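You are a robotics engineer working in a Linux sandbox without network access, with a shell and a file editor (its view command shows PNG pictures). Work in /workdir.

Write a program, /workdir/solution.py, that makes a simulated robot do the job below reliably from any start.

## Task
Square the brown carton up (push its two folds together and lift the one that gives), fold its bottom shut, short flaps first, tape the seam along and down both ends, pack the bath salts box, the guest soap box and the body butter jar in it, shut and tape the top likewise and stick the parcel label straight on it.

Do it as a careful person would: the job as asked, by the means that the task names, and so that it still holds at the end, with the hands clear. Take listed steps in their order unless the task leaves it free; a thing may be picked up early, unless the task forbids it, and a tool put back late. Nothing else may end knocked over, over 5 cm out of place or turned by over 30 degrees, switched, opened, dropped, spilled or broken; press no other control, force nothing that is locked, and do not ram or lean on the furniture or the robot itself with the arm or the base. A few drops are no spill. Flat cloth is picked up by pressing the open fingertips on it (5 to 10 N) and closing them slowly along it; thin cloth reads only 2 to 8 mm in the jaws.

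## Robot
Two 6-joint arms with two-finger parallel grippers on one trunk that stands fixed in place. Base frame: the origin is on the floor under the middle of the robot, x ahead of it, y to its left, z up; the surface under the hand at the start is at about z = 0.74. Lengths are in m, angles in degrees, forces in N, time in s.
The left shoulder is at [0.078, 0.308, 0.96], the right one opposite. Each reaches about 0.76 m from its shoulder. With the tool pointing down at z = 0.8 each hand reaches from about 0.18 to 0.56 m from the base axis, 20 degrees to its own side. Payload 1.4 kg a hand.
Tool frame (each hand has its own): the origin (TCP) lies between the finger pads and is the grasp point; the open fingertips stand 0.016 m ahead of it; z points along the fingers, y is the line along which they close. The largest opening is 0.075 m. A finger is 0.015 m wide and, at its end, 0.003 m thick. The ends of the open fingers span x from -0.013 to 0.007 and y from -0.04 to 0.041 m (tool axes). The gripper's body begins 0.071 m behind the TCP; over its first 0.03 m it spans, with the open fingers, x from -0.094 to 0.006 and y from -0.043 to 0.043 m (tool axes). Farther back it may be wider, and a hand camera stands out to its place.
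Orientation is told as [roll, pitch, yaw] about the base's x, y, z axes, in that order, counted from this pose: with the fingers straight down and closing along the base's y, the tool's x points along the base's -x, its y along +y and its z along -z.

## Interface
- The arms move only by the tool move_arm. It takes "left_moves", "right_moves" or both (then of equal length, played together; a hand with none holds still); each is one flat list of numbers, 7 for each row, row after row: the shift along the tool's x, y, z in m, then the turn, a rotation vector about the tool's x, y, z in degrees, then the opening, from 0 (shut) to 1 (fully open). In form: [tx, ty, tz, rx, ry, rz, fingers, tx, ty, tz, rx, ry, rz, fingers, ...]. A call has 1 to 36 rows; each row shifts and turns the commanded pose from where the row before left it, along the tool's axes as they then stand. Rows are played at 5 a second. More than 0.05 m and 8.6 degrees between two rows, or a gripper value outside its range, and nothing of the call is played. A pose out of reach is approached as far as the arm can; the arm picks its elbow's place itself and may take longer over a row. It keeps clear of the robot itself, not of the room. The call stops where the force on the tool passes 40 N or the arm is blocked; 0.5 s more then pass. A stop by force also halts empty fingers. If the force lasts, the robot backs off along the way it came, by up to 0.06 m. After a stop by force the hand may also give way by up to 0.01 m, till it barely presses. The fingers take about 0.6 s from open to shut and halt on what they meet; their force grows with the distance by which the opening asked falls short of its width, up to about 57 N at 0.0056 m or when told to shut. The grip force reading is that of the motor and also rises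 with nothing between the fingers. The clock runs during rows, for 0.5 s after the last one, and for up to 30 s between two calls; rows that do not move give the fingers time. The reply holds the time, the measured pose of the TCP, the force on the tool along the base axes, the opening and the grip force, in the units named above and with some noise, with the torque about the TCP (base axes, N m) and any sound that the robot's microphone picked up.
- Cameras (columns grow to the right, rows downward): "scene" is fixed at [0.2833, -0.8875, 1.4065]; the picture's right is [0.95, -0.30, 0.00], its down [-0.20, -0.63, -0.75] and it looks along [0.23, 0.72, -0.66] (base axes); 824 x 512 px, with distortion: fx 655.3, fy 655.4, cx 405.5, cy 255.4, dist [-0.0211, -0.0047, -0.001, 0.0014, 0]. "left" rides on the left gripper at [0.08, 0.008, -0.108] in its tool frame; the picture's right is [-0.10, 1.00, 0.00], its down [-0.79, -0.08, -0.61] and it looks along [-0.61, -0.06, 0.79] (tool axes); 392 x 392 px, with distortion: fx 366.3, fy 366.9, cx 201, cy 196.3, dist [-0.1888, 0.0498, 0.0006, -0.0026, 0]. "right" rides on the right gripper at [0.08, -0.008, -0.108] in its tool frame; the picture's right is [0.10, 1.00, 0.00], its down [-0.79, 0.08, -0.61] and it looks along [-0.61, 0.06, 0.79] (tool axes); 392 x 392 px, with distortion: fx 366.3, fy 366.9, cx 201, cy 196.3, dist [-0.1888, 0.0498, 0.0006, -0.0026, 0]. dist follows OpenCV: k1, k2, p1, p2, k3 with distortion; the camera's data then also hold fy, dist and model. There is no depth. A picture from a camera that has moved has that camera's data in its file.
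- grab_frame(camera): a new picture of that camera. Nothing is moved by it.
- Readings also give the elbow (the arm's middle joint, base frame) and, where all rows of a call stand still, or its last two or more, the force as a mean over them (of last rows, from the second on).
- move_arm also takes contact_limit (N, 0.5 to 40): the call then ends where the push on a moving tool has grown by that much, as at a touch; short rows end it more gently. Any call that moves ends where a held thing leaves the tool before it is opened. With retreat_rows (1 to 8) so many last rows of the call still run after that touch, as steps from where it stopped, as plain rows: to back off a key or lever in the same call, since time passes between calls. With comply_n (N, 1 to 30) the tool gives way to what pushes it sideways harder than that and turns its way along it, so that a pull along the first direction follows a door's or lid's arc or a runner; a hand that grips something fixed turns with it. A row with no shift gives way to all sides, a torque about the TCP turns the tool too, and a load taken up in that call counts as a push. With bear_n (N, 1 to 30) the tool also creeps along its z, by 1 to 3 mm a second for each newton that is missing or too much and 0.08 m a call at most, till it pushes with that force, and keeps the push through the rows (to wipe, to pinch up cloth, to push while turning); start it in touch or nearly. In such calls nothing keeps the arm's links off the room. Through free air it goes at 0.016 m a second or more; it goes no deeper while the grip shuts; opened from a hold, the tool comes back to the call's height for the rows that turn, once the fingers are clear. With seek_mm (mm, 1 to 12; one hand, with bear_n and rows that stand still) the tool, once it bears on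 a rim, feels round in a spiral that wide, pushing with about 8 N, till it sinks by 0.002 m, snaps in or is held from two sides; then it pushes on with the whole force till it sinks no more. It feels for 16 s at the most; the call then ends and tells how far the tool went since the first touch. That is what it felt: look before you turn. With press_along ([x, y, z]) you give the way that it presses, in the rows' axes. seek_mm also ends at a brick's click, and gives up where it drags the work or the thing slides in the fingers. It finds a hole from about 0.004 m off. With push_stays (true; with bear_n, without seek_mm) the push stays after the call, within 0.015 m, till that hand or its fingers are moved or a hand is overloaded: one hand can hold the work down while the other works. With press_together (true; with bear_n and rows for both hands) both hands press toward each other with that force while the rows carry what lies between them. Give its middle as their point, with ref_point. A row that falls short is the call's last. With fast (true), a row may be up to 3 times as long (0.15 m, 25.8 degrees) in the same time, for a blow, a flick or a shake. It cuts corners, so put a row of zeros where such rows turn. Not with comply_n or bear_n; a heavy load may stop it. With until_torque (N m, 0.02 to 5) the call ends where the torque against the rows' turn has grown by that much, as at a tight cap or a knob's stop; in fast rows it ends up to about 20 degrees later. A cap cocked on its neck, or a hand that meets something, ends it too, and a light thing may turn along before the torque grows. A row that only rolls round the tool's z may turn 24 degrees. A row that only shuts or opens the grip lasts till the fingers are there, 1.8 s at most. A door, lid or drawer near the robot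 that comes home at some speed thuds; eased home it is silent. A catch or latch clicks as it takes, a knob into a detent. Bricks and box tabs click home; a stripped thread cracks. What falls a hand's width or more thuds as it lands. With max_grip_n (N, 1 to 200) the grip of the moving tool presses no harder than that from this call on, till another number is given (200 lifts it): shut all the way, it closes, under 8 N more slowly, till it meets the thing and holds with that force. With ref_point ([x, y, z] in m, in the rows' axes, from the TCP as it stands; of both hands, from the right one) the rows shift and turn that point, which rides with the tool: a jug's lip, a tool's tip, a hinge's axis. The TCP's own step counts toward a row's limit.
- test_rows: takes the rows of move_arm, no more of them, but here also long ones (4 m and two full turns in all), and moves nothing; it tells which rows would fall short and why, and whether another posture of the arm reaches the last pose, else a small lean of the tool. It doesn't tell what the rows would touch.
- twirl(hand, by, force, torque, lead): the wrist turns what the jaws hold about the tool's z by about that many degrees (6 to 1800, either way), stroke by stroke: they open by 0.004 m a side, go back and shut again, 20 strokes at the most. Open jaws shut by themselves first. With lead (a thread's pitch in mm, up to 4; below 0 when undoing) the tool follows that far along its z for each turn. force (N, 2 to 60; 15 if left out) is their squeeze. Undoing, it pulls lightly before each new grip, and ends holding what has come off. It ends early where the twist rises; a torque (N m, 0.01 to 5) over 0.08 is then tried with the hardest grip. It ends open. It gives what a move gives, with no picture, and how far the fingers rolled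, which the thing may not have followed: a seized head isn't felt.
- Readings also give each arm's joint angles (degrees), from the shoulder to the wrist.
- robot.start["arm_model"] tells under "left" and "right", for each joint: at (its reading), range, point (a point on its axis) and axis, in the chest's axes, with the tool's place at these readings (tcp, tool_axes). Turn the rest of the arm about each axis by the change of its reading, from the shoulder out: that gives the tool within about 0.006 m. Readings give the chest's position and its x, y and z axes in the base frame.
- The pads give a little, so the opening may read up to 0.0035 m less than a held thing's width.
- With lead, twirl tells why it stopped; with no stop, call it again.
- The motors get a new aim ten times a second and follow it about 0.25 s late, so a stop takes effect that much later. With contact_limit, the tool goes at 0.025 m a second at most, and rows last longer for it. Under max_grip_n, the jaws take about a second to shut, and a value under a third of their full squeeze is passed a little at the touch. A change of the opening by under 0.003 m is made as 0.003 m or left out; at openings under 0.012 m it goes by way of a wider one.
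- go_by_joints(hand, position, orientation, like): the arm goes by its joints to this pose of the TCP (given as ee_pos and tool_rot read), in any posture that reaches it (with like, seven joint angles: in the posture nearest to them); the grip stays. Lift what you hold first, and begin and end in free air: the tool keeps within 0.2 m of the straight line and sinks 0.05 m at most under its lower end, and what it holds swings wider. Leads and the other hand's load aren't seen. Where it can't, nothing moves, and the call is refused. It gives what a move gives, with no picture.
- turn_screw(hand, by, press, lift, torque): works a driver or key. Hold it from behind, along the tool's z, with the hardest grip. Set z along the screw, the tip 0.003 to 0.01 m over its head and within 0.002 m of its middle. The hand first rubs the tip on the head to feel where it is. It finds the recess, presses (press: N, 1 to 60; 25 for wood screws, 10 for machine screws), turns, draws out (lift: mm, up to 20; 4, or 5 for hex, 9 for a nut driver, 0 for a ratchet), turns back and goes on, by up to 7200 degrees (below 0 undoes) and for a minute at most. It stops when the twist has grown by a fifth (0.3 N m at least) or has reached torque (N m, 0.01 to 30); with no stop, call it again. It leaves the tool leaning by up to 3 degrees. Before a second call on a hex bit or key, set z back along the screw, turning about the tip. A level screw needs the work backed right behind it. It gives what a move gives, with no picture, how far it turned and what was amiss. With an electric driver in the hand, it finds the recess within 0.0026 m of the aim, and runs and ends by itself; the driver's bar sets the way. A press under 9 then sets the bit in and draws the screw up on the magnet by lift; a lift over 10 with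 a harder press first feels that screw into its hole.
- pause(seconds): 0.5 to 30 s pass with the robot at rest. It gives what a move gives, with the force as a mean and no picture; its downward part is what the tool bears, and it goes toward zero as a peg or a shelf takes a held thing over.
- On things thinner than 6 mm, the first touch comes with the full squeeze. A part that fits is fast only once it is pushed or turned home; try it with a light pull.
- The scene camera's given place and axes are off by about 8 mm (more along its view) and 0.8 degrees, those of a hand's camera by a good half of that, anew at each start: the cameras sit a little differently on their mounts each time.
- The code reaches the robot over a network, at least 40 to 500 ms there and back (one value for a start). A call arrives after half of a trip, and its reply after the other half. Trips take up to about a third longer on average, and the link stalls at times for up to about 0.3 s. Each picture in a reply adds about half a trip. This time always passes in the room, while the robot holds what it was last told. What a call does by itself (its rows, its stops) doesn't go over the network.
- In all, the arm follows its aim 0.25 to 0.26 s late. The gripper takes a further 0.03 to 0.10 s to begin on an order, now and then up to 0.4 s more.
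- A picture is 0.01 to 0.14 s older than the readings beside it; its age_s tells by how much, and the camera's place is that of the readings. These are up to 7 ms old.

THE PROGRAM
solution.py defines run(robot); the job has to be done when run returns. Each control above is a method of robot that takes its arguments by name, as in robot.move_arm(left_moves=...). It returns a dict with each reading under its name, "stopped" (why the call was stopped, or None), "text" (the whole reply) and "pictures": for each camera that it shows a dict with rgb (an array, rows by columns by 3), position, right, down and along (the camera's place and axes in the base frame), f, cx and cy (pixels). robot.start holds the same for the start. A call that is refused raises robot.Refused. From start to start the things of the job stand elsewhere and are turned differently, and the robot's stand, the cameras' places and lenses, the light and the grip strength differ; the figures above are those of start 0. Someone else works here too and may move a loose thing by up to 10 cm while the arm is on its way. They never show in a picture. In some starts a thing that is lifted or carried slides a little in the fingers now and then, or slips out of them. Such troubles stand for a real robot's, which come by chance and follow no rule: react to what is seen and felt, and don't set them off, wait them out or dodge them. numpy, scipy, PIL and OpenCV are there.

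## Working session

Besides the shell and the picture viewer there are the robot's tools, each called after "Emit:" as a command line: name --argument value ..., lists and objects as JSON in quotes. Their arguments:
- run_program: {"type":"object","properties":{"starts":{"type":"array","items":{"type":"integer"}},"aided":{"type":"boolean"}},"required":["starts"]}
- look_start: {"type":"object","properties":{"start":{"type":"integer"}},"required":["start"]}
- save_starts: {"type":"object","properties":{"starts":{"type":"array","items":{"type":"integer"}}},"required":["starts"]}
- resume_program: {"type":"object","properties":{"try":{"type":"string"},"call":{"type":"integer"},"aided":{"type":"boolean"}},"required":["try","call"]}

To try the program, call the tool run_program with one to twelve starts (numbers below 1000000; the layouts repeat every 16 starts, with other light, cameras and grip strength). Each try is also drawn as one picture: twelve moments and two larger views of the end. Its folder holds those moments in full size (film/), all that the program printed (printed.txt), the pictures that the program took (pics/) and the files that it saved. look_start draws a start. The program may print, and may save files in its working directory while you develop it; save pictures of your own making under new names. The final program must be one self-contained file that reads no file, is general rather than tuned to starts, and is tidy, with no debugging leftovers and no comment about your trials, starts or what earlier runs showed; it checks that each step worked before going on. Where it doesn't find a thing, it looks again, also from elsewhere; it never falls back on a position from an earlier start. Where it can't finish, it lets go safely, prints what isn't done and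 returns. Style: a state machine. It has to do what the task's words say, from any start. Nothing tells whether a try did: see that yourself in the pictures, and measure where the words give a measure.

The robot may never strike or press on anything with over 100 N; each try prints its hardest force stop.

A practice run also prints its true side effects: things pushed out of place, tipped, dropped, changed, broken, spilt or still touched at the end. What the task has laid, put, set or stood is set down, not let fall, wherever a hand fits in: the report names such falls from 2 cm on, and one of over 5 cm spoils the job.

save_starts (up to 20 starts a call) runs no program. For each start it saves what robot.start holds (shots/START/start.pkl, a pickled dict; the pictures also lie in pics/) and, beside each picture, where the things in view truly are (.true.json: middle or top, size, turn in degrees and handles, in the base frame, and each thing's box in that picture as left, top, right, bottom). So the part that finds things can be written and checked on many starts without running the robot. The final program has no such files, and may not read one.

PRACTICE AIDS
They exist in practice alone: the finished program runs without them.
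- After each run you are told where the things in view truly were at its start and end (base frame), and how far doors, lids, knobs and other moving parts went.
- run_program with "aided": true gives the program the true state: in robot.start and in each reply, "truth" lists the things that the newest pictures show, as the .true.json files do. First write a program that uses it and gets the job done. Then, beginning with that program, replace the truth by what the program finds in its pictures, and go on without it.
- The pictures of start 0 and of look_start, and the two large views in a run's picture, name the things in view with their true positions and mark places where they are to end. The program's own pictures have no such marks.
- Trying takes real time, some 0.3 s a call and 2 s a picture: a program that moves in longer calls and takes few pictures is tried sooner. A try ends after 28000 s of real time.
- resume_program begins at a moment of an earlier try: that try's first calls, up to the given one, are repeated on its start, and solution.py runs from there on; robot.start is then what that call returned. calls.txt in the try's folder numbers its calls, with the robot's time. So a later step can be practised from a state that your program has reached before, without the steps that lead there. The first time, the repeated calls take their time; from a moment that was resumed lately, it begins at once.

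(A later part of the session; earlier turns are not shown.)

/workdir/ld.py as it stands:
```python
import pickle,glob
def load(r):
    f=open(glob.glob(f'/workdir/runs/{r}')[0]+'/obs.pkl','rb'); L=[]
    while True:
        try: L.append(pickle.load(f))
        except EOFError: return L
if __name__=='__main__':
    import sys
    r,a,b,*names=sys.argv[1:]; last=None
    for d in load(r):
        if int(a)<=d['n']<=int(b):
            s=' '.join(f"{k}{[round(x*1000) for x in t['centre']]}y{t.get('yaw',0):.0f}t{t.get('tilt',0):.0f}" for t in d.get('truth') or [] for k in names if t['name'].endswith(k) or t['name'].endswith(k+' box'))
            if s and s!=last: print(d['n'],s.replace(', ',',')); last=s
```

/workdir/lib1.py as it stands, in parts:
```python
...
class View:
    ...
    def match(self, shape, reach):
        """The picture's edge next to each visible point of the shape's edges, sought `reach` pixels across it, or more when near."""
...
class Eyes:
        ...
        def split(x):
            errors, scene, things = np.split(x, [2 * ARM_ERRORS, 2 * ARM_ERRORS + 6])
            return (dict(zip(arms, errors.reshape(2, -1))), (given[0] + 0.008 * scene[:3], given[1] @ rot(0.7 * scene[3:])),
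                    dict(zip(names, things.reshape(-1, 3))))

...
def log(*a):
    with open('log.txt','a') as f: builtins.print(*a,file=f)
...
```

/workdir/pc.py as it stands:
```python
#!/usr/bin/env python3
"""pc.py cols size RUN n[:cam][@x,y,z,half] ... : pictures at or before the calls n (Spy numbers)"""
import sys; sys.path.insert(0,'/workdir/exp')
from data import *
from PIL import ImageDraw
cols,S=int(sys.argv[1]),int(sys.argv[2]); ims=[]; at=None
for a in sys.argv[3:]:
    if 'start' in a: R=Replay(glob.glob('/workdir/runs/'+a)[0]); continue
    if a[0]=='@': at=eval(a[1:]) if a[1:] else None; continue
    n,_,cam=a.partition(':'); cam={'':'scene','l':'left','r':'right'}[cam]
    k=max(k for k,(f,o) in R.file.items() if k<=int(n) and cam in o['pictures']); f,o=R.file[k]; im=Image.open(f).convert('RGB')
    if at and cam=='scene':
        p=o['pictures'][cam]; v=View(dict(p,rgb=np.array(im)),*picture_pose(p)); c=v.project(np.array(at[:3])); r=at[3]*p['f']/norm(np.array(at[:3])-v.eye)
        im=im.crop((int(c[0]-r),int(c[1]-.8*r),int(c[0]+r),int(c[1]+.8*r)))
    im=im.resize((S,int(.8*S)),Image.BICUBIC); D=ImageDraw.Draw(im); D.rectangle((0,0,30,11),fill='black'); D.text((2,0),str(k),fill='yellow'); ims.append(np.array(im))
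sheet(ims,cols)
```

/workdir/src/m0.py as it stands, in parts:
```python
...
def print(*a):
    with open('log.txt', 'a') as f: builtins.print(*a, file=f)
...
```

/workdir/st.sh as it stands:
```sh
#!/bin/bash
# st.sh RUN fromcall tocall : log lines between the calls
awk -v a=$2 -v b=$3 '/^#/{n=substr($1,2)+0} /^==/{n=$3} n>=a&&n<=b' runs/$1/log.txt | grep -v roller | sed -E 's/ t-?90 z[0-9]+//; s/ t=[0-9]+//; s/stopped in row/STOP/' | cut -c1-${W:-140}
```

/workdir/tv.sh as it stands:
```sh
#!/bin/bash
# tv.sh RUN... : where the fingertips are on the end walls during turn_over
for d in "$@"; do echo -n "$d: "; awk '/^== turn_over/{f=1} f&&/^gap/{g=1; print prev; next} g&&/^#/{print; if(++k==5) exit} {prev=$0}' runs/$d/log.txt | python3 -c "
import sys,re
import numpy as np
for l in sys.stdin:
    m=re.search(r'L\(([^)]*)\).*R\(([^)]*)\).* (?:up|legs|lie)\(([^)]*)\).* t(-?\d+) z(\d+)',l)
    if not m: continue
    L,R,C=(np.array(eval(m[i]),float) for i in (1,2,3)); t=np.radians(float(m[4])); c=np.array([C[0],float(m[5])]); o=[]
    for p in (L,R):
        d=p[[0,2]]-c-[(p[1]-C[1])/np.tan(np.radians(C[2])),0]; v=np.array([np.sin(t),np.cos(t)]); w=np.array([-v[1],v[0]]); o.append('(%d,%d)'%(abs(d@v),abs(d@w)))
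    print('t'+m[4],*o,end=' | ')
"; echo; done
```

Emit:
resume_program --try "118_start30" --call 471 --aided true

```text
start 30: the program ran to its end; ended at 1010 s after 39 calls; force stops 0; side effects: none; picture: runs/120_start30/film.png
truly, at the start (base frame, m): brown carton middle [0.51, -0.205, 0.742], turned -90.0 degrees; bath salts box middle [0.54, 0.05, 0.763], turned -90.0 degrees; brown carton inside top [0.465, -0.205, 0.828], turned -90.0 degrees; guest soap box middle [0.445, 0.092, 0.759], turned -90.0 degrees; body butter jar middle [0.445, -0.005, 0.764], turned -90.0 degrees; parcel label middle [0.684, 0.02, 0.815], turned -90.0 degrees; brown carton front bottom flap middle [0.416, -0.205, 0.742], turned to 0.0 degrees (shut 90.0, open 0.0); brown carton left bottom flap middle [0.42, -0.17, 0.749], turned to 0.0 degrees (shut 90.0, open 0.0); brown carton back bottom flap middle [0.416, -0.375, 0.752], turned to 0.0 degrees (shut 90.0, open 0.0); brown carton left wall middle [0.51, -0.17, 0.749], turned to 2.0 degrees (shut 90.0, open 0.0); brown carton back wall middle [0.51, -0.375, 0.752], turned to 178.0 degrees (shut 90.0, open 0.0); brown carton left top flap middle [0.6, -0.17, 0.749], turned to 0.0 degrees (shut 90.0, open 0.0); brown carton front top flap middle [0.604, -0.205, 0.742], turned to 0.0 degrees (shut 90.0, open 0.0); brown carton back top flap middle [0.604, -0.375, 0.752], turned to 0.0 degrees (shut 90.0, open 0.0); toiletries tray middle [0.49, 0.05, 0.745], turned -90.0 degrees
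truly, at the end (base frame, m): brown carton middle [0.369, -0.234, 0.792], turned 91.0 degrees; bath salts box middle [0.54, 0.05, 0.763], turned -90.0 degrees; guest soap box middle [0.445, 0.092, 0.759], turned -90.0 degrees; body butter jar middle [0.445, -0.005, 0.764], turned -90.0 degrees; parcel label middle [0.684, 0.02, 0.815], turned -90.0 degrees; brown carton right top flap middle [0.453, -0.111, 0.882], turned to -0.0 degrees (shut 90.0, open 0.0); brown carton left top flap middle [0.458, -0.354, 0.882], turned to 0.0 degrees (shut 90.0, open 0.0); brown carton right wall middle [0.454, -0.111, 0.792], turned to 89.9 degrees (shut 90.0, open 0.0); brown carton left wall middle [0.458, -0.355, 0.792], turned to 89.9 degrees (shut 90.0, open 0.0); brown carton back top flap middle [0.542, -0.231, 0.886], turned to 1.1 degrees (shut 90.0, open 0.0); toiletries tray middle [0.49, 0.05, 0.745], turned -90.0 degrees; brown carton right bottom flap middle [0.454, -0.154, 0.746], turned to 89.8 degrees (shut 90.0, open 0.0); brown carton left bottom flap middle [0.457, -0.311, 0.746], turned to 89.8 degrees (shut 90.0, open 0.0); brown carton front top flap middle [0.369, -0.234, 0.886], turned to -0.1 degrees (shut 90.0, open 0.0); brown carton back wall middle [0.543, -0.231, 0.792], turned to 90.1 degrees (shut 90.0, open 0.0); blue tape gun middle [0.438, -0.62, 0.769], turned 19.0 degrees
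truly, parts that move: brown carton front bottom flap turns from 90 (shut) to 0 (open) degrees: 0 at the start, 0 to 90.2 on the way, 90.1 at the end; brown carton left bottom flap turns from 90 (shut) to 0 (open) degrees: 0 at the start, 0 to 90 on the way, 89.8 at the end; brown carton back bottom flap turns from 90 (shut) to 0 (open) degrees: 0 at the start, 0 to 90.3 on the way, 90.1 at the end; brown carton left wall turns from 90 (shut) to 0 (open) degrees: 2 at the start, 2 to 89.9 on the way, 89.9 at the end; brown carton back wall turns from 90 (shut) to 0 (open) degrees: 178 at the start, 90.1 to 178 on the way, 90.1 at the end; brown carton left top flap turns from 90 (shut) to 0 (open) degrees: 0 at the start, 0 to 0 on the way, 0 at the end; brown carton front top flap turns from 90 (shut) to 0 (open) degrees: 0 at the start, -0.1 to 0 on the way, -0.1 at the end; brown carton back top flap turns from 90 (shut) to 0 (open) degrees: 0 at the start, 0 to 1.1 on the way, 1.1 at the end
```

Emit:
resume_program --try "118_start29" --call 498 --aided true

```text
start 29: the program ran to its end; ended at 1129 s after 39 calls; force stops 0; side effects: none; picture: runs/121_start29/film.png
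truly, at the start (base frame, m): bath salts box middle [0.559, -0.007, 0.763], turned -87.0 degrees; brown carton inside top [0.494, -0.288, 0.828], turned -82.0 degrees; guest soap box middle [0.462, 0.031, 0.759], turned -87.0 degrees; body butter jar middle [0.466, -0.066, 0.764], turned -87.0 degrees; parcel label middle [0.676, -0.039, 0.815], turned -87.0 degrees; brown carton left bottom flap middle [0.444, -0.259, 0.749], turned to 0.0 degrees (shut 90.0, open 0.0); brown carton front bottom flap middle [0.445, -0.295, 0.742], turned to 0.0 degrees (shut 90.0, open 0.0); brown carton left wall middle [0.533, -0.247, 0.749], turned to 2.0 degrees (shut 90.0, open 0.0); brown carton back bottom flap middle [0.469, -0.463, 0.752], turned to 0.0 degrees (shut 90.0, open 0.0); toiletries tray middle [0.509, -0.009, 0.745], turned -87.0 degrees; brown carton left top flap middle [0.622, -0.234, 0.749], turned to 0.0 degrees (shut 90.0, open 0.0); brown carton right bottom flap middle [0.477, -0.497, 0.745], turned to -0.0 degrees (shut 90.0, open 0.0); brown carton front top flap middle [0.631, -0.269, 0.742], turned to 0.0 degrees (shut 90.0, open 0.0); brown carton back wall middle [0.562, -0.45, 0.752], turned to 178.0 degrees (shut 90.0, open 0.0); brown carton right wall middle [0.567, -0.485, 0.745], turned to 2.0 degrees (shut 90.0, open 0.0); brown carton back top flap middle [0.655, -0.437, 0.752], turned to 0.0 degrees (shut 90.0, open 0.0)
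truly, at the end (base frame, m): brown carton middle [0.388, -0.292, 0.792], turned 90.0 degrees; bath salts box middle [0.559, -0.007, 0.763], turned -87.0 degrees; guest soap box middle [0.462, 0.031, 0.759], turned -87.0 degrees; parcel label middle [0.676, -0.039, 0.815], turned -87.0 degrees; brown carton left top flap middle [0.475, -0.413, 0.882], turned to 1.0 degrees (shut 90.0, open 0.0); brown carton right top flap middle [0.474, -0.17, 0.882], turned to 0.3 degrees (shut 90.0, open 0.0); brown carton right wall middle [0.474, -0.17, 0.792], turned to 89.8 degrees (shut 90.0, open 0.0); brown carton left wall middle [0.475, -0.413, 0.792], turned to 89.8 degrees (shut 90.0, open 0.0); brown carton back top flap middle [0.561, -0.291, 0.886], turned to 0.8 degrees (shut 90.0, open 0.0); toiletries tray middle [0.509, -0.009, 0.745], turned -87.0 degrees; brown carton right bottom flap middle [0.474, -0.213, 0.745], turned to 89.7 degrees (shut 90.0, open 0.0); brown carton front top flap middle [0.388, -0.292, 0.886], turned to 0.1 degrees (shut 90.0, open 0.0); brown carton back wall middle [0.561, -0.291, 0.792], turned to 90.2 degrees (shut 90.0, open 0.0); blue tape gun middle [0.431, -0.68, 0.769], turned 9.0 degrees; label feeder middle [0.702, -0.038, 0.777], turned -87.0 degrees; brown carton back bottom flap middle [0.518, -0.291, 0.742], turned to 90.0 degrees (shut 90.0, open 0.0)
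truly, parts that move: brown carton left bottom flap turns from 90 (shut) to 0 (open) degrees: 0 at the start, 0 to 103.5 on the way, 89.7 at the end; brown carton front bottom flap turns from 90 (shut) to 0 (open) degrees: 0 at the start, -2.3 to 90.3 on the way, 90 at the end; brown carton left wall turns from 90 (shut) to 0 (open) degrees: 2 at the start, 2 to 133.1 on the way, 89.8 at the end; brown carton back bottom flap turns from 90 (shut) to 0 (open) degrees: 0 at the start, -3.1 to 90.3 on the way, 90 at the end; brown carton left top flap turns from 90 (shut) to 0 (open) degrees: 0 at the start, 0 to 4 on the way, 1 at the end; brown carton right bottom flap turns from 90 (shut) to 0 (open) degrees: -0 at the start, -0 to 108.9 on the way, 89.7 at the end; brown carton front top flap turns from 90 (shut) to 0 (open) degrees: 0 at the start, -1.2 to 2.7 on the way, 0.1 at the end; brown carton back wall turns from 90 (shut) to 0 (open) degrees: 178 at the start, 46.9 to 178 on the way, 90.2 at the end
```

```bash
cd /workdir; ./tv.sh 120_start30 121_start29; W=150 ./st.sh 121_start29 520 540 | sed 's/w0//g'
```

```text
120_start30: t-90 (14,29) (5,26) | t-75 (15,26) (7,21) | t68 (24,28) (23,34) | t68 (25,29) (22,31) | t79 (26,32) (20,31) | t90 (28,32) (21,32) | 
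121_start29: t-90 (11,26) (9,28) | t-75 (11,20) (9,31) | t46 (25,29) (24,28) | t56 (22,27) (24,29) | t78 (22,32) (25,28) | t90 (24,31) (24,29) | 
#521 L(501,-169,850)e(4,12,-14)f(9,4,0) R(490,-414,848)e(4,-24,-19)f(5,-13,2) legs(506,-291,-93,90)(90,90,90,90) 
gap -0.006176013906795334
#523 L(484,-170,883)e(11,10,-8)f(-7,14,0) R(470,-413,872)e(8,-26,-23)f(8,-13,-2) legs(494,-293,-93,90)(90,90,90,90) t-75 z900 
#525 L(451,-166,903)e(4,12,-16)f(12,1,0) R(451,-410,902)e(11,-25,-22)f(6,-13,0) up(453,-286,-90,88)(0,1,1,0) t46 z864 
#528 L(465,-163,867)e(0,15,-12)f(-8,16,2) R(470,-407,870)e(9,-23,-14)f(-6,-5,4) up(464,-284,-89,90)(0,1,1,0) t56 z832 
#530 L(487,-164,848)e(-1,13,-12)f(-8,13,2) R(495,-410,845)e(9,-26,-17)f(-9,-4,0) up(474,-285,-89,90)(0,1,1,0) t78 z812 
#532 L(502,-164,823)e(0,13,-13)f(4,7,3) R(511,-410,821)e(10,-26,-16)f(3,-11,3) up(482,-286,-88,90)(0,1,1,0) 
#534 L(511,-147,818)e(5,-2,-1)f(-3,2,-1) R(505,-429,816)e(-1,1,-4)f(6,-4,-2) up(481,-287,-89,90)(0,1,1,0) 
#536 L(513,-112,924)e(7,-2,-5)f(0,-1,-2) R(504,-471,922)e(-1,-5,-9)f(4,-3,-1) up(481,-287,-89,90)(0,1,1,0) 
== judge 536
HALT
```

```bash
cd /workdir && for r in 118_start16 118_start17 118_start18 118_start22 118_start27 118_start29 111_start10 118_start26; do echo -n "$r "; awk '/^== label/{f=1} f&&/^pitch/{printf "%s ",$0} f&&/^CONFIRM/{g=1; printf "%s ",$(NF-1); next} g&&/^#/{printf "%s ",$2; if(++k==5) exit}' runs/$r/log.txt; echo; done; python3 -W ignore pc.py 3 520 118_start26 1033:l 1048:r 1026:l @0.60,0.138,0.80,0.15 1026 1033 1059
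```

```text
118_start16 pitch (10, -1) 0.019200000000000002 miss(-4,2,1) L(600,74,812)e(0,1,-3)f(-3,1,5)w34 L(601,74,815)e(1,1,0)f(-2,0,4)w34 L(631,71,824)e(1,1,8)f(-5,1,4)w34 L(630,70,814)e(0,0,-1)f(-3,0,3)w34 L(629,69,814)e(-1,-1,-1)f(0,1,-1)w0 
118_start17 pitch (5, -1) 0.0198 miss(-4,-1,0) L(600,52,812)e(-4,2,-3)f(-3,0,5)w34 L(605,51,817)e(0,1,2)f(-3,0,5)w34 L(634,51,825)e(-1,0,10)f(-4,3,3)w34 L(635,52,815)e(1,1,0)f(-5,3,4)w34 L(635,52,811)e(1,2,-4)f(-3,0,1)w0 
118_start18 pitch (15, -1) 0.0182 miss(0,1,0) L(574,111,813)e(-1,3,-2)f(-2,0,3)w34 L(575,110,815)e(1,2,0)f(-1,0,2)w34 L(606,106,824)e(1,1,9)f(-4,1,4)w34 L(605,105,815)e(0,1,0)f(-3,1,3)w34 L(605,105,816)e(1,0,1)f(-3,0,2)w0 
118_start22 pitch (20, -1) 0.0172 miss(1,-1,0) L(495,108,812)e(-1,1,-2)f(-1,0,5)w34 L(497,106,815)e(1,0,0)f(-1,0,4)w34 L(528,104,822)e(2,-2,7)f(-2,0,4)w34 L(525,105,814)e(0,0,-1)f(0,0,-1)w34 L(527,105,819)e(1,0,4)f(-3,0,1)w0 
118_start27 pitch (5, -1) 0.0198 miss(-5,0,1) L(600,84,813)e(-1,3,-2)f(-2,1,5)w34 L(601,81,814)e(0,0,-1)f(2,-2,-2)w34 L(630,88,823)e(0,0,7)f(-5,2,4)w34 L(630,87,816)e(0,0,1)f(-3,2,3)w34 L(629,86,813)e(-1,-1,-2)f(-1,0,0)w0 
118_start29 pitch (5, -1) 0.0198 miss(0,3,1) L(609,-33,813)e(-1,3,-2)f(-4,3,4)w34 L(610,-36,817)e(1,0,2)f(-2,2,4)w34 L(640,-34,824)e(1,0,9)f(-5,3,5)w34 L(640,-34,816)e(1,1,1)f(1,-2,1)w34 L(640,-34,817)e(0,0,2)f(1,-1,2)w0 
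111_start10 pitch (15, -1) 0.0182 miss(2,0,-1) L(557,143,814)e(-2,2,-1)f(-3,0,5)w33 L(560,142,816)e(1,1,0)f(-2,1,3)w33 L(591,141,822)e(1,0,6)f(-4,1,4)w33 L(589,140,815)e(0,-1,0)f(-2,0,3)w33 L(589,141,812)e(0,0,-2)f(-3,3,1)w0 
118_start26 pitch (15, -1) 0.0182 miss(1,0,0) L(558,143,814)e(-1,3,-1)f(-2,0,4)w34 L(558,141,815)e(-1,1,0)f(0,0,0)w34 L(590,139,823)e(1,-1,8)f(-4,1,5)w34 L(591,139,822)e(2,-1,7)f(-5,1,7)w34 L(589,139,813)e(0,-1,-2)f(-4,1,4)w0 
```

View /workdir/v/a.png

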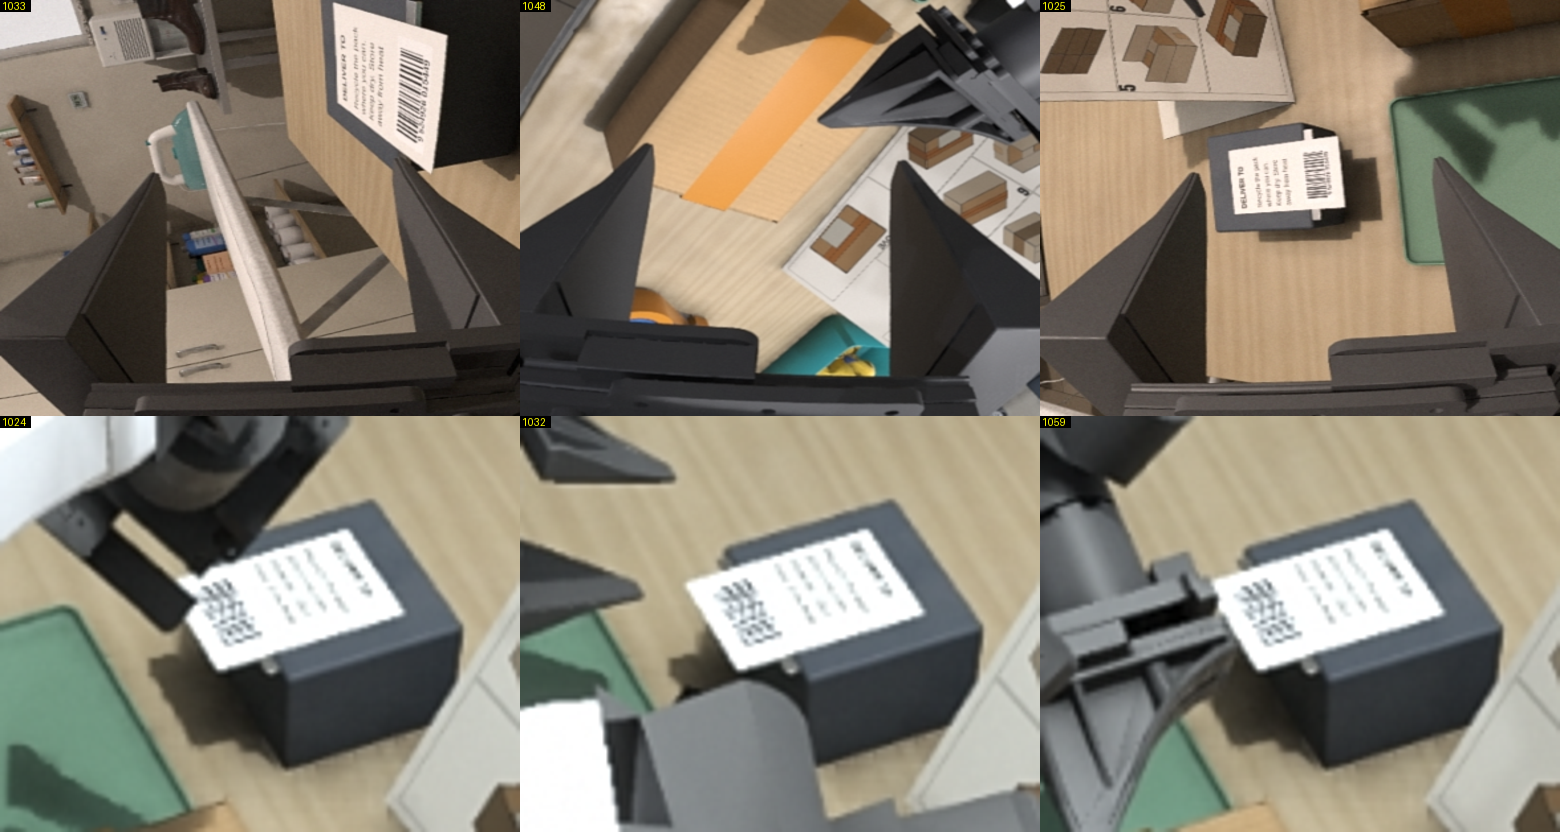

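```bash
cd /workdir && python3 ld.py 118_start28 0 330 gun | tr '\n' ' '; echo; grep -n "TAPED\|^== tape\|HELD\|^== judge" runs/118_start25/log.txt | sed -n 5,22p | tr '\n' ' '; cat roll.sh; ./roll.sh 118_start25 | cut -c1-330
```

```text
22 gun[478,-701,769]y26t0 
145:== judge 212 t=382 167:== judge 240 t=425 171:== tape 246 t=433 199:HELD legs(476,-269,-88,94)(51,86,41,90) 37 0.47 miss(3,-4,1,4)(-40,-4,-43,0) 238:== judge 310 t=536 245:TAPED 0.69 0.54 1.0 246:== tape 323 t=565 273:HELD legs(477,-273,-89,95)(52,86,85,85) 81 0.57 miss(3,-10,-1,5)(-38,-4,-5,-5) 312:== judge 386 t=659 319:TAPED 0.69 0.54 1.0 320:== tape 399 t=682 348:HELD legs(477,-260,-87,91)(18,85,65,84) 88 0.55 miss(0,1,0,1)(-72,-5,-25,-6) 376:== judge 458 t=779 383:TAPED 0.69 0.54 1.0 384:== tape 473 t=802 396:== judge 490 t=832 400:TAPED 0.69 0.54 1.0 401:== tape 496 t=845 #!/bin/bash
# roll.sh RUN fromcall : the roller lines of the first tape state at or after that call
awk -v n=$2 '/^==/{if(f&&g)exit; f=($2=="tape"&&$3>=n)} f&&/roller/{g=1} f' runs/$1/log.txt | grep -E "^#|roller|TAPED" | sed -E 's/ t-?90 z[0-9]+//; s/ age 0//; s/^#[0-9]+ R\([0-9,-]*\)//; s/\(90,90,90,90\)//; s/heard: //' | awk '/^   roller/{print prev, $2,$3,$5,$7,$8} {prev=$0}'
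e(5,-20,-1)f(4,-13,-5)w22 legs(473,-264,-89,90)(90,90,84,90)  (131,-5,-57) true(135,-4,-58) 46 1 0.0
e(6,-19,0)f(1,-6,-7)w22 legs(474,-261,-88,90)(90,90,84,90) rip (128,1,-35) true(135,0,-36) 44 2 0.0
e(6,-19,-1)f(2,-5,-8)w22 legs(474,-261,-88,90)(90,90,84,90) rip (128,1,-15) true(134,0,-16) 44 2 0.0
e(6,-15,1)f(1,-5,-8)w22 legs(474,-262,-88,90)(90,90,84,90) rip (128,2,-2) true(134,0,-3) 43 2 0.0
e(5,-15,1)f(2,-4,-7)w22 legs(474,-263,-88,90)(90,90,84,90)  (129,2,1) true(134,-2,1) 42 1 0.0
e(4,-12,0)f(1,-3,-8)w22 legs(474,-262,-88,90)(90,90,84,90)  (122,-1,10) true(127,-4,9) 44 1 0.0
e(4,-12,0)f(1,0,-7)w22 legs(474,-262,-88,90)(90,90,84,90)  (122,-2,14) true(127,-4,13) 44 1 0.0
e(3,-7,0)f(0,0,-8)w22 legs(474,-262,-88,90)(90,90,84,90)  (113,-5,23) true(118,-8,22) 46 -0 0.0
e(0,4,6)f(5,-6,0)w22 legs(474,-262,-88,90)(90,90,85,90)  (99,2,20) true(103,-1,19) 39 1 2
e(3,3,12)f(4,-4,0)w22 legs(474,-262,-88,90) rip (110,6,12) true(111,2,14) 32 2 7
e(6,1,17)f(4,-5,2)w22 legs(474,-262,-88,90)  (107,6,11) true(109,2,13) 27 2 8.1
e(7,-1,17)f(5,-4,2)w22 legs(474,-262,-88,90) rip (79,-2,11) true(82,-6,13) 25 1 8.1
e(5,2,16)f(2,-4,2)w22 legs(474,-262,-88,90) rip (30,-9,11) true(32,-15,13) 24 -0 7.9
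e(7,3,20)f(3,-3,5)w22 legs(474,-262,-88,90)  (-12,-8,11) true(-11,-13,14) 22 -1 8.0
e(8,2,21)f(4,-2,4)w22 legs(474,-262,-88,90) snap, rip, rip (-49,0,11) true(-46,-4,13) 20 0 7.0
```

```bash
cd /workdir && cat p/i_flaps.py
```

```text
# ---------------------------------------------------------------- folding the four flaps

def long_flaps(carton):
    """Room that the hands leave to the long flaps while these stand."""
    return [Box(carton.rim + side * 0.1 * carton.slant, carton.axes, [0.12, 0.017, 0.088]) for side in (-1, 1)]


def crease_short_flaps(bench):
    """Both hands push the short flaps in past level, which also squares the tube; they stay partly folded."""
    hands, carton = bench.hands, bench.carton
    u, v, boxes, opening = carton.u, carton.v, bench.boxes('carton') + long_flaps(carton), 0.6

    def path(arm, angles, lift=0.0):
        s = -arm.side
        return arm.fit([carton.rim + s * (0.122 - 0.062 * sind(a)) * u - 0.003 * v + (0.062 * cosd(a) + lift) * UP for a in angles],
                       aim(0.35 * v - 0.45 * s * u - UP, -u), pad(opening, -s), opening, boxes, gap=0.008)

    for arm, flap in ((hands.left, 3), (hands.right, 1)):
        start = [carton.flaps[flap] - 20]
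        hands.travel(arm, path(arm, start, 0.05) + path(arm, start), bench.boxes())
    bench.confirm_carton(hands.left, hands.right)
    for angles in ((0, 15, 30), (45, 60), (75, 90), (100, 110)):
        if angles[0] > min(carton.flaps[[1, 3]]) - 35:
            hands.move(path(hands.left, angles), path(hands.right, angles), step=0.01)
            log('lag', *(round(1000 * norm(arm.p - arm.goal[0])) for arm in (hands.left, hands.right)))
            if max(norm(arm.p - arm.goal[0]) for arm in (hands.left, hands.right)) > 0.024:
                raise Trouble('the short flaps jam')
    hands.wait(2)
    hands.move(*(path(arm, (90, 70, 50)) + path(arm, [30], 0.04) for arm in (hands.left, hands.right)))
    carton.skew, carton.flaps[[1, 3]] = 90, 60


def fold_far_flap(bench):
    """With both short flaps held down, on which it would jam, the right hand bends the far flap over them; the left goes on.

    The flap is as long as the fingers, so they shut at a lean and drawn back, else its edge catches in the palm.
    """
    hands, carton = bench.hands, bench.carton
    left, right, u, v = hands.left, hands.right, carton.u, carton.v
    hinge, boxes = carton.rim + SHORT / 2 * carton.slant + 0.068 * u, bench.boxes('carton')

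    def straddle(lean, before, back=0.0, opening=1.0):
        R = aim(sind(lean) * v - cosd(lean) * UP, x=u)
        return hinge - before * v - 0.004 * UP - R @ (pad(opening, 1) + [0, 0, back]), R, opening

    def pinch(lean, opening, back=0.012):
        R = aim(sind(lean) * v - cosd(lean) * UP, x=u)
        return hinge + 0.002 * (UP + v) - back * R[:, 2], R, opening

    lean = next((lean for lean in range(20, 40) if right.can(*straddle(lean, 0.01, 0.1), boxes)), 40)
    log('lean', lean)
    press = left.fit([carton.rim - along * u - 0.015 * v + height * UP for along, height in ((0.1, 0.1), (0.075, 0.05), (0.065, -0.004))],
                     aim(u + 0.2 * v - UP, v), boxes=boxes + long_flaps(carton), other=right.balls(straddle(lean, 0.02)))
    hands.travel(left, press[:1], bench.boxes())
    bench.confirm_carton(left)
    hands.move(press[1:], step=0.02)
    hands.settle(left)
    hands.travel(right, [straddle(lean, 0, 0.1)], boxes + carton.panels())
    hands.settle(right)
    hands.move(right=[straddle(lean, 0.01, 0.05), straddle(lean, 0.02)], step=0.015)
    hands.move(right=straddle(40, 0.008), turn=5)
    bend = [right.pressing(straddle(lean, 0.003, 0, opening), -force * (UP + 0.3 * v))
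            for lean, opening, force in ((40, 0.85, 1), (40, 0.7, 2.5), (40, 0.55, 3), (50, 0.55, 2.5))]
    for pose in bend + [pinch(50, opening, 0.018) for opening in (0.5, 0.3, 0.15, 0, 0)]:
        with contextlib.suppress(Slipped):
            hands.move(right=pose, turn=4)
    if right.width > 0.012:
        raise Trouble('the fingers do not shut on the far flap')
    hands.move(right=pinch(50, 0))
    hands.move(left.backed(0.05 * UP - 0.02 * u, 0.12 * UP - 0.08 * u))
    miss, along = right.p - right.goal[0], right.R[:, 2]
    bench.carton = Carton(*(carton.place + miss - along * miss[2] / along[2])[:2], carton.yaw, carton.skew, (0, 88, 50, 88), carton.lower)
    turn_flat(bench, 2, release=[pinch(50, 0.6)] * 2 + [pinch(48, 0.6, 0.06), pinch(42, 0.6, 0.12)])


def on_long_flap(carton, flap, angle, slant, opening=0.0, back=0.0):
    """The left hand's pose with its fingers round the left edge of a long flap that is folded by this angle."""
    middle, axes, _, depth = carton.wall(flap)
    outward = (axes @ rot([angle, 0, 0]))[:, 2]
    R = aim(cosd(slant) * carton.u - sind(slant) * outward, x=-outward)
    point = middle + depth / 2 * UP + 0.058 * outward - (LONG / 2 - 0.027) * carton.u
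    return point - R @ (TIP + [0, 0, back]), R, opening


def pinch_long_flap(bench, flap, later, alone=True):
    """Gives the fingers' slant, which is chosen to suit the later (carton, angle) too."""
    hands, left, carton, boxes = bench.hands, bench.hands.left, bench.carton, bench.boxes('carton')
    start, opening = carton.flaps[flap], 0.8 if alone else 0.5

    def lack(slant):
        poses = [on_long_flap(each, flap, angle, slant) for each, angle in later] + [on_long_flap(carton, flap, start, slant, back=0.05)]
        return sum(left.lacks(p, R, left.shape(0.5), boxes).sum() for p, R, _ in poses) + 0.1 * abs(slant - 15)

    slant = min(range(0, 46, 5), key=lack)
    hands.travel(left, [on_long_flap(carton, flap, start, slant, opening, 0.05)], boxes + carton.panels())
    (bench.confirm_carton if alone else hands.settle)(left)
    hands.move(on_long_flap(carton, flap, start, slant, opening), step=0.015)
    hands.move((None, None, 0.0), max_grip_n=200)
    if not 0.001 < left.width < 0.008:
        raise Trouble('the long flap is not between the fingers')
    return slant


def lead(bench, way, dislikes, lift=0.0, press=0.0):
    """Pinch a flap from above and take it along as it is in the cartons of the way; flaps are the likelier the less disliked."""
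    hands, carton, boxes = bench.hands, bench.carton, bench.boxes('carton')

    def pinch(each, flap, slant, side, opening=0.0, back=0.0):
        along, _, outward = (each.wall(flap)[1] @ rot([each.flaps[flap], 0, 0])).T
        R = aim(sind(slant) * along - cosd(slant) * outward, x=side * along)
        return each.on_flap(flap, each.flaps[flap], FLAP - 0.03 + back) - R @ TIP, R, opening

    def ease(choice):
        arm, flap, slant, side = choice
        return min(0.025, *(arm.margin(*pinch(each, flap, slant, side, 0, back)[:2], hand_balls(0.6, False), boxes + each.panels())
                            for each in way[::2] for back in (0, 0.05))) - 0.0001 * abs(slant) - dislikes[flap]

    arm, *grip = max(itertools.product((hands.left, hands.right), dislikes, range(-45, 46, 15), (1, -1)), key=ease)
    log('lead', arm.name, grip, round(1000 * ease((arm, *grip))))
    if ease((arm, *grip)) < -0.03:
        raise Trouble('no flap is within reach')
    hands.travel(arm, [pinch(carton, *grip, 0.6, 0.05)], boxes + carton.panels())
    bench.confirm_carton(arm)
    hands.go(arm, pinch(carton, *grip, 0.6), step=0.015)
    hands.go(arm, (None, None, 0.0), max_grip_n=200)
    if not 0.001 < arm.width < 0.008:
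        raise Trouble('the flap is not between the fingers')
    hands.go(arm, [arm.pressing(pinch(each, *grip, 0, lift), -press * UP) for each in way], step=0.012, turn=4)
    hands.go(arm, pinch(way[-1], *grip))
    bench.carton = way[-1]
    hands.settle(arm)
    hands.go(arm, [pinch(way[-1], *grip, 0.6, back) for back in (0, 0, 0.05)], step=0.015)


def tow(bench, way):
    """The right hand's open fingertips push the far flap from inside, to where it is in the cartons of the way."""
    hands, right, carton = bench.hands, bench.hands.right, bench.carton

    def behind(each, gap=0.0, lift=0.0):
        point = each.on_flap(2, each.flaps[2], FLAP - 0.025) - (CARD + gap) * each.v + lift * UP
        return right.fit([point], aim(0.5 * each.v - UP, -each.u), np.array([-0.012, 0, 0.014]), 0.8,
                         bench.boxes('carton') + each.panels(), gap=0.008)[0]

    hands.travel(right, [behind(carton, 0.025, 0.06)], bench.boxes())
    bench.confirm_carton(right)
    hands.move(right=behind(carton, 0.02), step=0.015)
    hands.settle(right)
    hands.move(right=[behind(each) for each in way], step=0.008, turn=4)
    hands.settle(right)
    hands.move(right=[behind(way[-1], 0.025), behind(way[-1], 0.03, 0.06)], step=0.015)
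    bench.carton, right.idle = way[-1], True


def drag(bench, place):
    """Slide the open tube by the flap that faces its way; between two hands, or pulled along a wall, it would fold up."""
    carton = bench.carton
    move, turn = np.append(place - carton.place[:2], 0), wrap(-90 - carton.yaw, 180)
    away = move[0] > 0.012 and carton.flaps[2] < 15 and abs(turn) < 30
    if away:
        move[1] = np.clip(move[1], -0.25 * move[0], 0.25 * move[0])
    way = [Carton(*(carton.place + share * move)[:2], carton.yaw + share * turn, carton.skew, carton.flaps, carton.lower)
           for share in np.linspace(0, 1, 5)]
    if away:
        tow(bench, way)
    else:
        lead(bench, way, {flap: 0.003 * (flap % 2) + 0.1 * abs(move @ carton.wall(flap)[1][:, 0]) for flap in range(4)}, lift=0.006)


def spread(bench, flap):
    """Bend a long flap outward, as the short ones jam on it if it leans in at all."""
    carton = bench.carton
    way = [Carton(*carton.place[:2], carton.yaw, carton.skew, np.where(np.arange(4) == flap, angle, carton.flaps), carton.lower)
           for angle in (carton.flaps[flap], -12, -23, -23, -5)]
    if flap == 2:
        tow(bench, way)
    else:
        lead(bench, way, {flap: 0}, press=6)


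def turn_flat(bench, flap, release=None):
    """The left hand pinches a long flap, turns it almost flat about its crease and lets it spring back."""
    hands, left, carton, start = bench.hands, bench.hands.left, bench.carton, bench.carton.flaps[flap]
    slant = pinch_long_flap(bench, flap, [(carton, angle) for angle in np.linspace(start, 85, 7)], alone=not release)

    def pinch(angle, press=0.0, opening=0.0, back=0.0):
        return left.pressing(on_long_flap(carton, flap, angle, slant, opening, back), -press * UP)

    hands.move(pinch(start, 5))
    if release:
        hands.move(right=release)
    for angle in np.linspace(start, 86, 2 + int(86 - start) // 12)[1:]:
        hands.move(pinch(angle, 5), turn=5)
    hands.wait(2)
    hands.move([pinch(angle, (angle - 46) / 6) for angle in (70, 58, 46)])
    hands.move([pinch(46, 0, 0.4, back) for back in (0, 0, 0.05)], step=0.015)
    carton.flaps[flap] = 46


def hold_shut(bench):
    """The left hand's open fingers press both creased long flaps flat, and stay on them."""
    hands, left, carton, boxes = bench.hands, bench.hands.left, bench.carton, bench.boxes('carton')

    def fork(height, force=0.0):
        between = FLAP / 2 * (sind(carton.flaps[0]) - sind(carton.flaps[2])) * (height > 0.04)
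        pose, = left.fit([carton.rim - 0.08 * carton.u + between * carton.v + height * UP], aim(carton.u - UP, carton.v), TIP, 1.0, boxes)
        return left.pressing(pose, -force * UP)

    hands.travel(left, [fork(0.11)], boxes + carton.panels())
    bench.confirm_carton(left)
    hands.move(fork(0.08), step=0.008)
    hands.settle(left)
    for height, force in ((0.073, 0), (0.066, 0), (0.059, 0), (0.05, 0), (0.04, 1), (0.03, 2), (0.018, 6), (0.005, 10), (0.002, 16)):
        hands.move(fork(height, force), step=0.008)
    seen, support, share = find_carton(bench.eyes.glance(left), carton, 0.04, (-6, 0, 6))
    log('HELD', cstr(seen), round(support), round(share, 2), true_miss(bench, 'carton', seen))
    if share > 0.6 and support > 150 and min(seen.flaps[[0, 2]]) < 70:
        raise Trouble('a long flap has escaped the fingers')
```

```bash
cd /workdir && grep -n "def tape_share" -A22 p/f_eyes.py p/d_vision.py | cut -d- -f3- ; python3 -W ignore pc.py 3 520 118_start25 316:r 316:l 321:r @0.48,-0.26,0.9,0.2 316 392 464
```

```text
p/f_eyes.py:201:def tape_share(views, carton, points):
    """The share of these points of the seam (in the carton's axes) that are more orange than the card beside them."""
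    shape = carton.shape()
    views = refine_place(lambda x: shape, [], [], views)[2]

    def redness(view, aside):
        return view.redness(carton.rim + (points + [0, aside, 0]) @ carton.axes.T, shape)

    gains = np.array([redness(view, 0.012 * side) - redness(view, 0.038 * side) for view in views for side in (-1, 1)])
    return (gains > np.where(points[:, 2] < 0, 0.075, 0.25)).any(0).mean()
```

View /workdir/v/a.png

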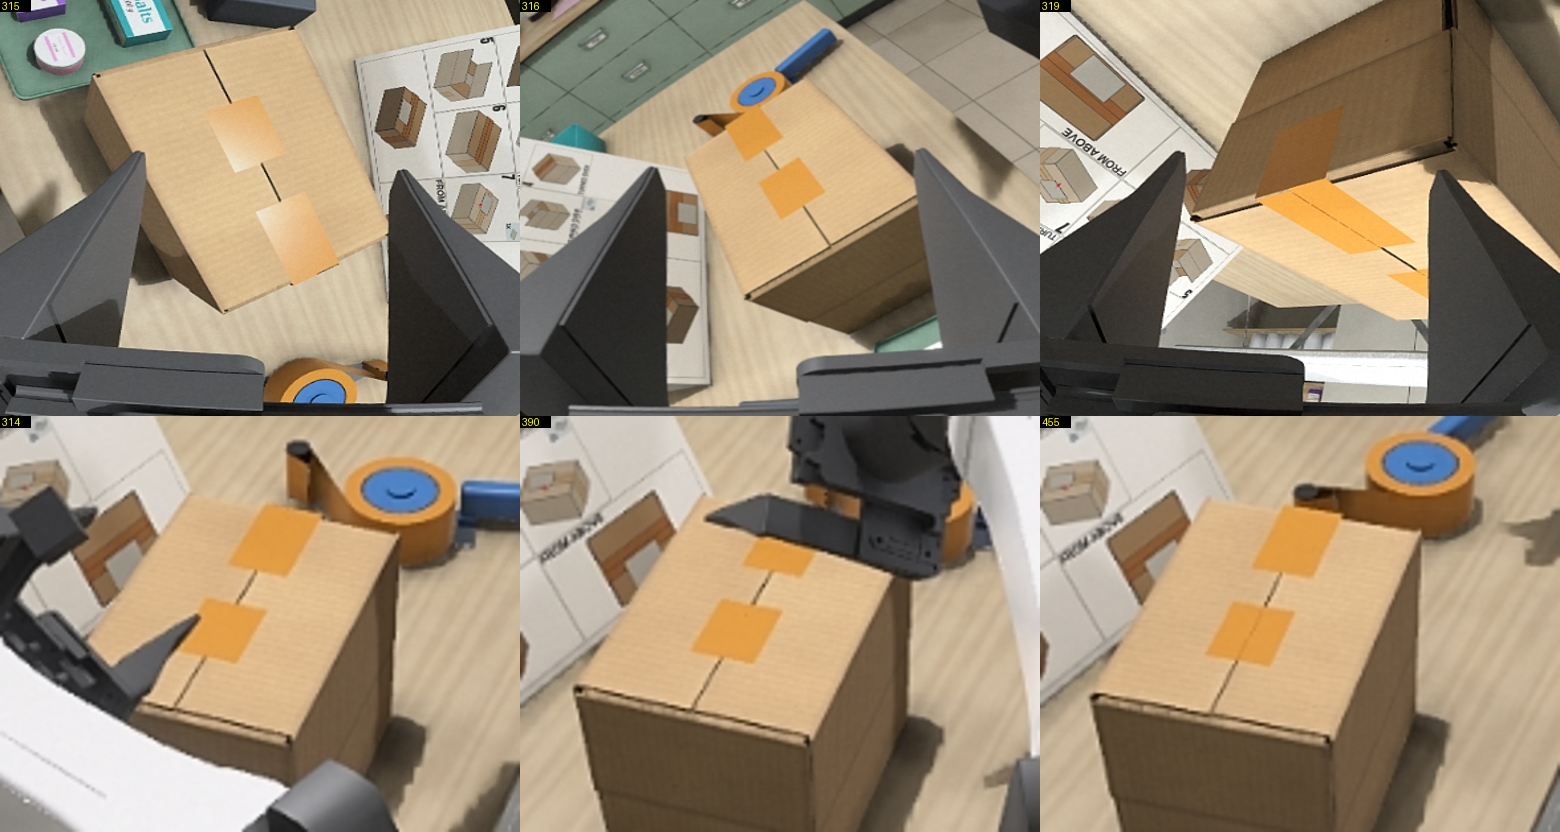

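```bash
cd /workdir && cat > exp/rl.py <<'EOF'
import re,sys,glob
import numpy as np
for f in sorted(sum((glob.glob(f'runs/{a}/log.txt') for a in sys.argv[1:]),[])):
    S=[];cur=None
    for l in open(f):
        if l.startswith('== tape'): cur=[]; S.append(cur)
        m=re.match(r'   roller (\([^)]*\)) true(\([^)]*\)) lean (-?\d+) pitch (-?\d+) age (\d+) (\S+)',l)
        if m and cur is not None: cur.append((eval(m[1]),eval(m[2]),float(m[6])))
    for s in S:
        if not s: continue
        w=[r for r in s if r[2]==0]; t=[r for r in s if r[2]>0]
        print(f.split('/')[1][:3]+'_'+f.split('/')[1][9:].ljust(2),'wall',*[f'{e[1]}/{T[1]}' for e,T,_ in w[:3]+w[-1:]],'| top',*[f'{e[1]}/{T[1]}' for e,T,_ in t], '| along',*[T[0] for e,T,_ in t[:3]])
EOF
python3 exp/rl.py "118*" "111_start1[0-5]"
```

```text
111_10 wall -2/-23 0/-25 0/-27 -6/-32 | top 3/-22 3/-23 -3/-29 -23/-47 | along 107 108 97
111_10 wall -6/-35 0/-32 1/-31 -7/-40 | top 5/-28 4/-28 -7/-39 -20/-52 | along 108 109 93
111_10 wall -3/1 0/4 1/5 -9/-4 | top 3/8 4/6 1/6 -3/2 -4/2 -1/4 0/5 | along 107 105 97
111_10 wall -3/-3 1/1 1/2 -9/-11 | top 5/6 4/4 2/1 -3/-3 -3/-1 -2/-1 0/1 | along 107 104 96
111_10 wall -2/3 1/6 2/4 -11/-8 | top 4/7 2/6 -2/3 -4/1 -4/1 0/5 1/5 | along 106 102 93
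111_10 wall -2/2 1/3 1/3 -6/-4 | top 2/5 5/5 3/7 -4/-1 -5/0 -3/1 -2/2 | along 103 104 99
111_11 wall -5/7 2/12 2/14 -6/5 | top 8/21 9/19 6/18 -2/9 -4/10 -3/10 -3/10 | along 109 108 102
111_11 wall -5/8 0/12 1/13 -7/3 | top 8/20 9/20 7/22 -2/12 -4/10 -2/11 -3/10 | along 109 106 103
111_11 wall -3/-2 3/4 3/4 -11/-9 | top 5/6 4/6 3/5 -3/0 -5/-2 -3/0 -3/2 | along 107 107 100
111_13 wall -2/-5 2/-1 2/-2 -3/-6 | top | along
111_13 wall -2/-3 2/0 1/-1 -4/-6 | top -1/-1 6/4 5/2 -2/-5 -4/-4 -2/-1 -2/-3 | along 95 102 98
111_13 wall 2/1 1/1 0/-1 -10/-14 | top -3/-5 3/0 4/1 1/-1 -3/-5 0/-3 1/-1 | along 97 98 94
111_14 wall -5/-2 1/3 1/2 -6/-3 | top 4/6 8/9 7/11 -1/3 -3/-1 -2/-1 -2/1 | along 102 102 102
111_14 wall -6/11 1/9 1/9 -3/4 | top 4/10 8/16 8/16 0/7 -1/6 -2/5 -1/8 | along 110 111 108
111_14 wall -4/17 2/23 2/23 -9/10 | top 0/20 4/24 5/26 -2/20 -2/20 -2/18 -2/18 | along 102 105 101
111_14 wall -5/-1 2/5 2/6 -9/-7 | top 1/2 5/7 5/8 -2/1 -4/-2 -2/2 -2/0 | along 103 105 101
111_15 wall -2/-6 3/-1 2/-2 -9/-14 | top 1/-3 4/-2 3/-2 1/-4 1/-3 0/-2 -3/-6 | along 97 100 97
111_15 wall -2/-1 2/0 2/0 -7/-9 | top 3/-1 9/6 8/5 0/-1 -1/-3 -2/-4 -2/-3 | along 106 106 105
111_15 wall -5/-6 2/0 1/1 -10/-12 | top 1/-2 6/3 6/5 -1/-4 -4/-5 -4/-4 -1/-2 | along 101 104 103
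111_15 wall -3/-2 3/6 3/5 -10/-11 | top 1/1 6/5 6/6 -3/-3 -7/-6 -6/-7 -4/-4 | along 107 111 106
118_16 wall -2/-5 1/-3 0/-5 -9/-12 | top 1/-3 4/-1 3/-2 -2/-7 -3/-7 -2/-4 -1/-5 | along 106 106 101
118_16 wall -3/-5 2/-4 1/-4 -8/-15 | top 1/-6 4/-2 4/0 -1/-6 -3/-8 -2/-8 -1/-6 | along 107 105 100
118_16 wall -1/-2 2/-1 0/-4 -10/-12 | top 0/-3 5/1 4/1 -3/-6 -6/-8 -3/-6 -2/-4 | along 105 108 104
118_16 wall -2/-5 0/-5 1/-2 -4/-7 | top 0/-5 6/1 4/-2 -3/-8 -7/-10 -3/-6 0/-5 | along 103 107 103
118_17 wall -4/-6 1/1 1/0 -9/-11 | top 2/0 6/3 4/3 -1/-3 -5/-5 -2/-2 -3/-3 | along 106 108 103
118_17 wall -4/4 0/7 0/6 -9/-4 | top 1/4 5/10 5/10 -2/2 -2/2 -2/1 -1/5 | along 101 103 98
118_17 wall -4/-2 0/2 1/5 -10/-9 | top 1/3 5/7 4/5 -4/-2 -5/-3 -5/-1 -1/1 | along 107 111 105
118_17 wall -4/-1 1/2 1/1 -9/-9 | top 1/0 5/4 2/2 -5/-4 -7/-7 -4/-2 0/2 | along 109 112 106
118_18 wall -7/-3 3/7 2/6 -7/-5 | top 4/7 7/7 6/9 -2/1 -1/2 -1/2 -3/1 | along 104 103 100
118_18 wall -4/-6 2/-3 2/-2 -8/-15 | top 2/-4 4/-2 4/-3 0/-4 -3/-7 -1/-5 -1/-6 | along 101 100 97
118_18 wall -6/-1 3/6 2/7 -3/0 | top 7/7 7/9 6/8 -4/-1 -4/0 -4/0 -3/0 | along 110 109 105
118_18 wall -4/-3 3/4 3/5 -10/-9 | top 1/-2 7/6 7/6 -3/-4 -4/-4 -3/-3 -3/-2 | along 103 107 105
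118_22 wall -4/0 4/5 3/5 -10/-7 | top -1/1 4/5 4/6 0/3 -1/2 0/3 -3/1 | along 101 101 95
118_22 wall -16/0 -12/5 -7/10 4/19 | top 21/37 15/31 | along 144 154
118_22 wall -18/-13 -9/-14 -4/-10 3/-2 | top 19/14 9/2 | along 137 148
118_22 wall -5/-3 2/3 2/3 -7/-7 | top 4/3 6/5 4/5 -1/-1 1/0 -1/1 -1/1 | along 103 102 95
118_22 wall -7/-4 3/6 3/6 -10/-8 | top -1/0 4/5 3/7 -1/3 -3/0 -1/2 -1/4 | along 102 106 100
118_22 wall -3/-2 3/4 2/2 -9/-7 | top 0/2 6/6 6/6 -2/0 -5/-2 0/1 -4/-1 | along 104 108 104
118_25 wall -5/-4 1/0 1/0 -5/-8 | top 2/-1 6/2 6/2 -2/-6 -9/-15 -8/-13 0/-4 | along 103 111 109
118_25 wall -3/-11 0/-8 0/-10 -8/-17 | top -1/-13 5/-5 6/-4 -3/-15 -5/-16 -4/-16 -4/-16 | along 105 106 103
118_25 wall -9/62 -2/69 -1/69 0/67 | top 9/78 10/70 | along 122 135
118_26 wall -4/0 4/9 3/8 -10/-6 | top 3/6 2/7 -1/5 -2/3 -3/3 -2/4 1/7 | along 106 104 92
118_26 wall 0/-3 4/0 3/1 -9/-11 | top 2/-1 3/2 0/-1 -4/-4 -4/-5 -2/-2 0/0 | along 105 101 96
118_26 wall -4/-1 2/4 2/2 -9/-7 | top 5/8 3/5 1/4 -4/0 -2/2 -2/2 0/4 | along 108 104 97
118_26 wall -3/-4 3/4 3/1 -10/-12 | top 5/3 2/3 0/2 -5/-4 -4/-2 -1/2 0/1 | along 107 107 99
118_27 wall -4/-2 2/4 1/5 -10/-9 | top 7/8 7/9 3/5 -5/-2 -4/-2 -3/1 -1/1 | along 108 106 99
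118_27 wall -3/-5 3/2 2/2 -10/-11 | top 6/5 7/6 4/2 -5/-5 -5/-4 -2/-2 -2/-2 | along 108 105 103
118_27 wall -4/1 2/6 2/8 -11/-6 | top 5/8 3/6 1/6 -4/0 -5/1 -6/1 -1/6 | along 107 106 100
118_27 wall -2/0 3/4 2/4 -10/-10 | top 0/2 5/6 4/3 -4/-2 -6/-3 -2/-2 -4/0 | along 103 106 100
118_29 wall -3/-9 1/-6 1/-7 -1/-7 | top -9/-15 4/-2 4/-1 -3/-8 -4/-9 -2/-7 -2/-6 | along 87 104 100
118_29 wall -3/12 1/14 2/15 -10/5 | top -1/15 4/19 4/19 -5/10 -4/13 -3/14 -3/13 | along 103 106 102
118_29 wall -2/-7 2/-1 2/-3 -11/-14 | top -1/-5 2/-1 2/-1 -4/-6 -4/-5 -2/-6 -2/-3 | along 100 106 102
118_29 wall -2/-4 1/0 1/-2 -6/-7 | top -2/-3 2/1 1/0 -4/-5 -5/-5 -3/-3 0/-1 | along 100 102 96
118_30 wall -2/-1 3/2 1/2 -10/-12 | top -2/-4 2/-1 3/1 -3/-6 -3/-7 -1/-4 -2/-4 | along 102 101 97
118_30 wall -4/-5 2/1 1/1 -5/-6 | top 0/-3 3/0 3/1 0/-2 1/-3 -1/-3 -2/-5 | along 100 100 99
```

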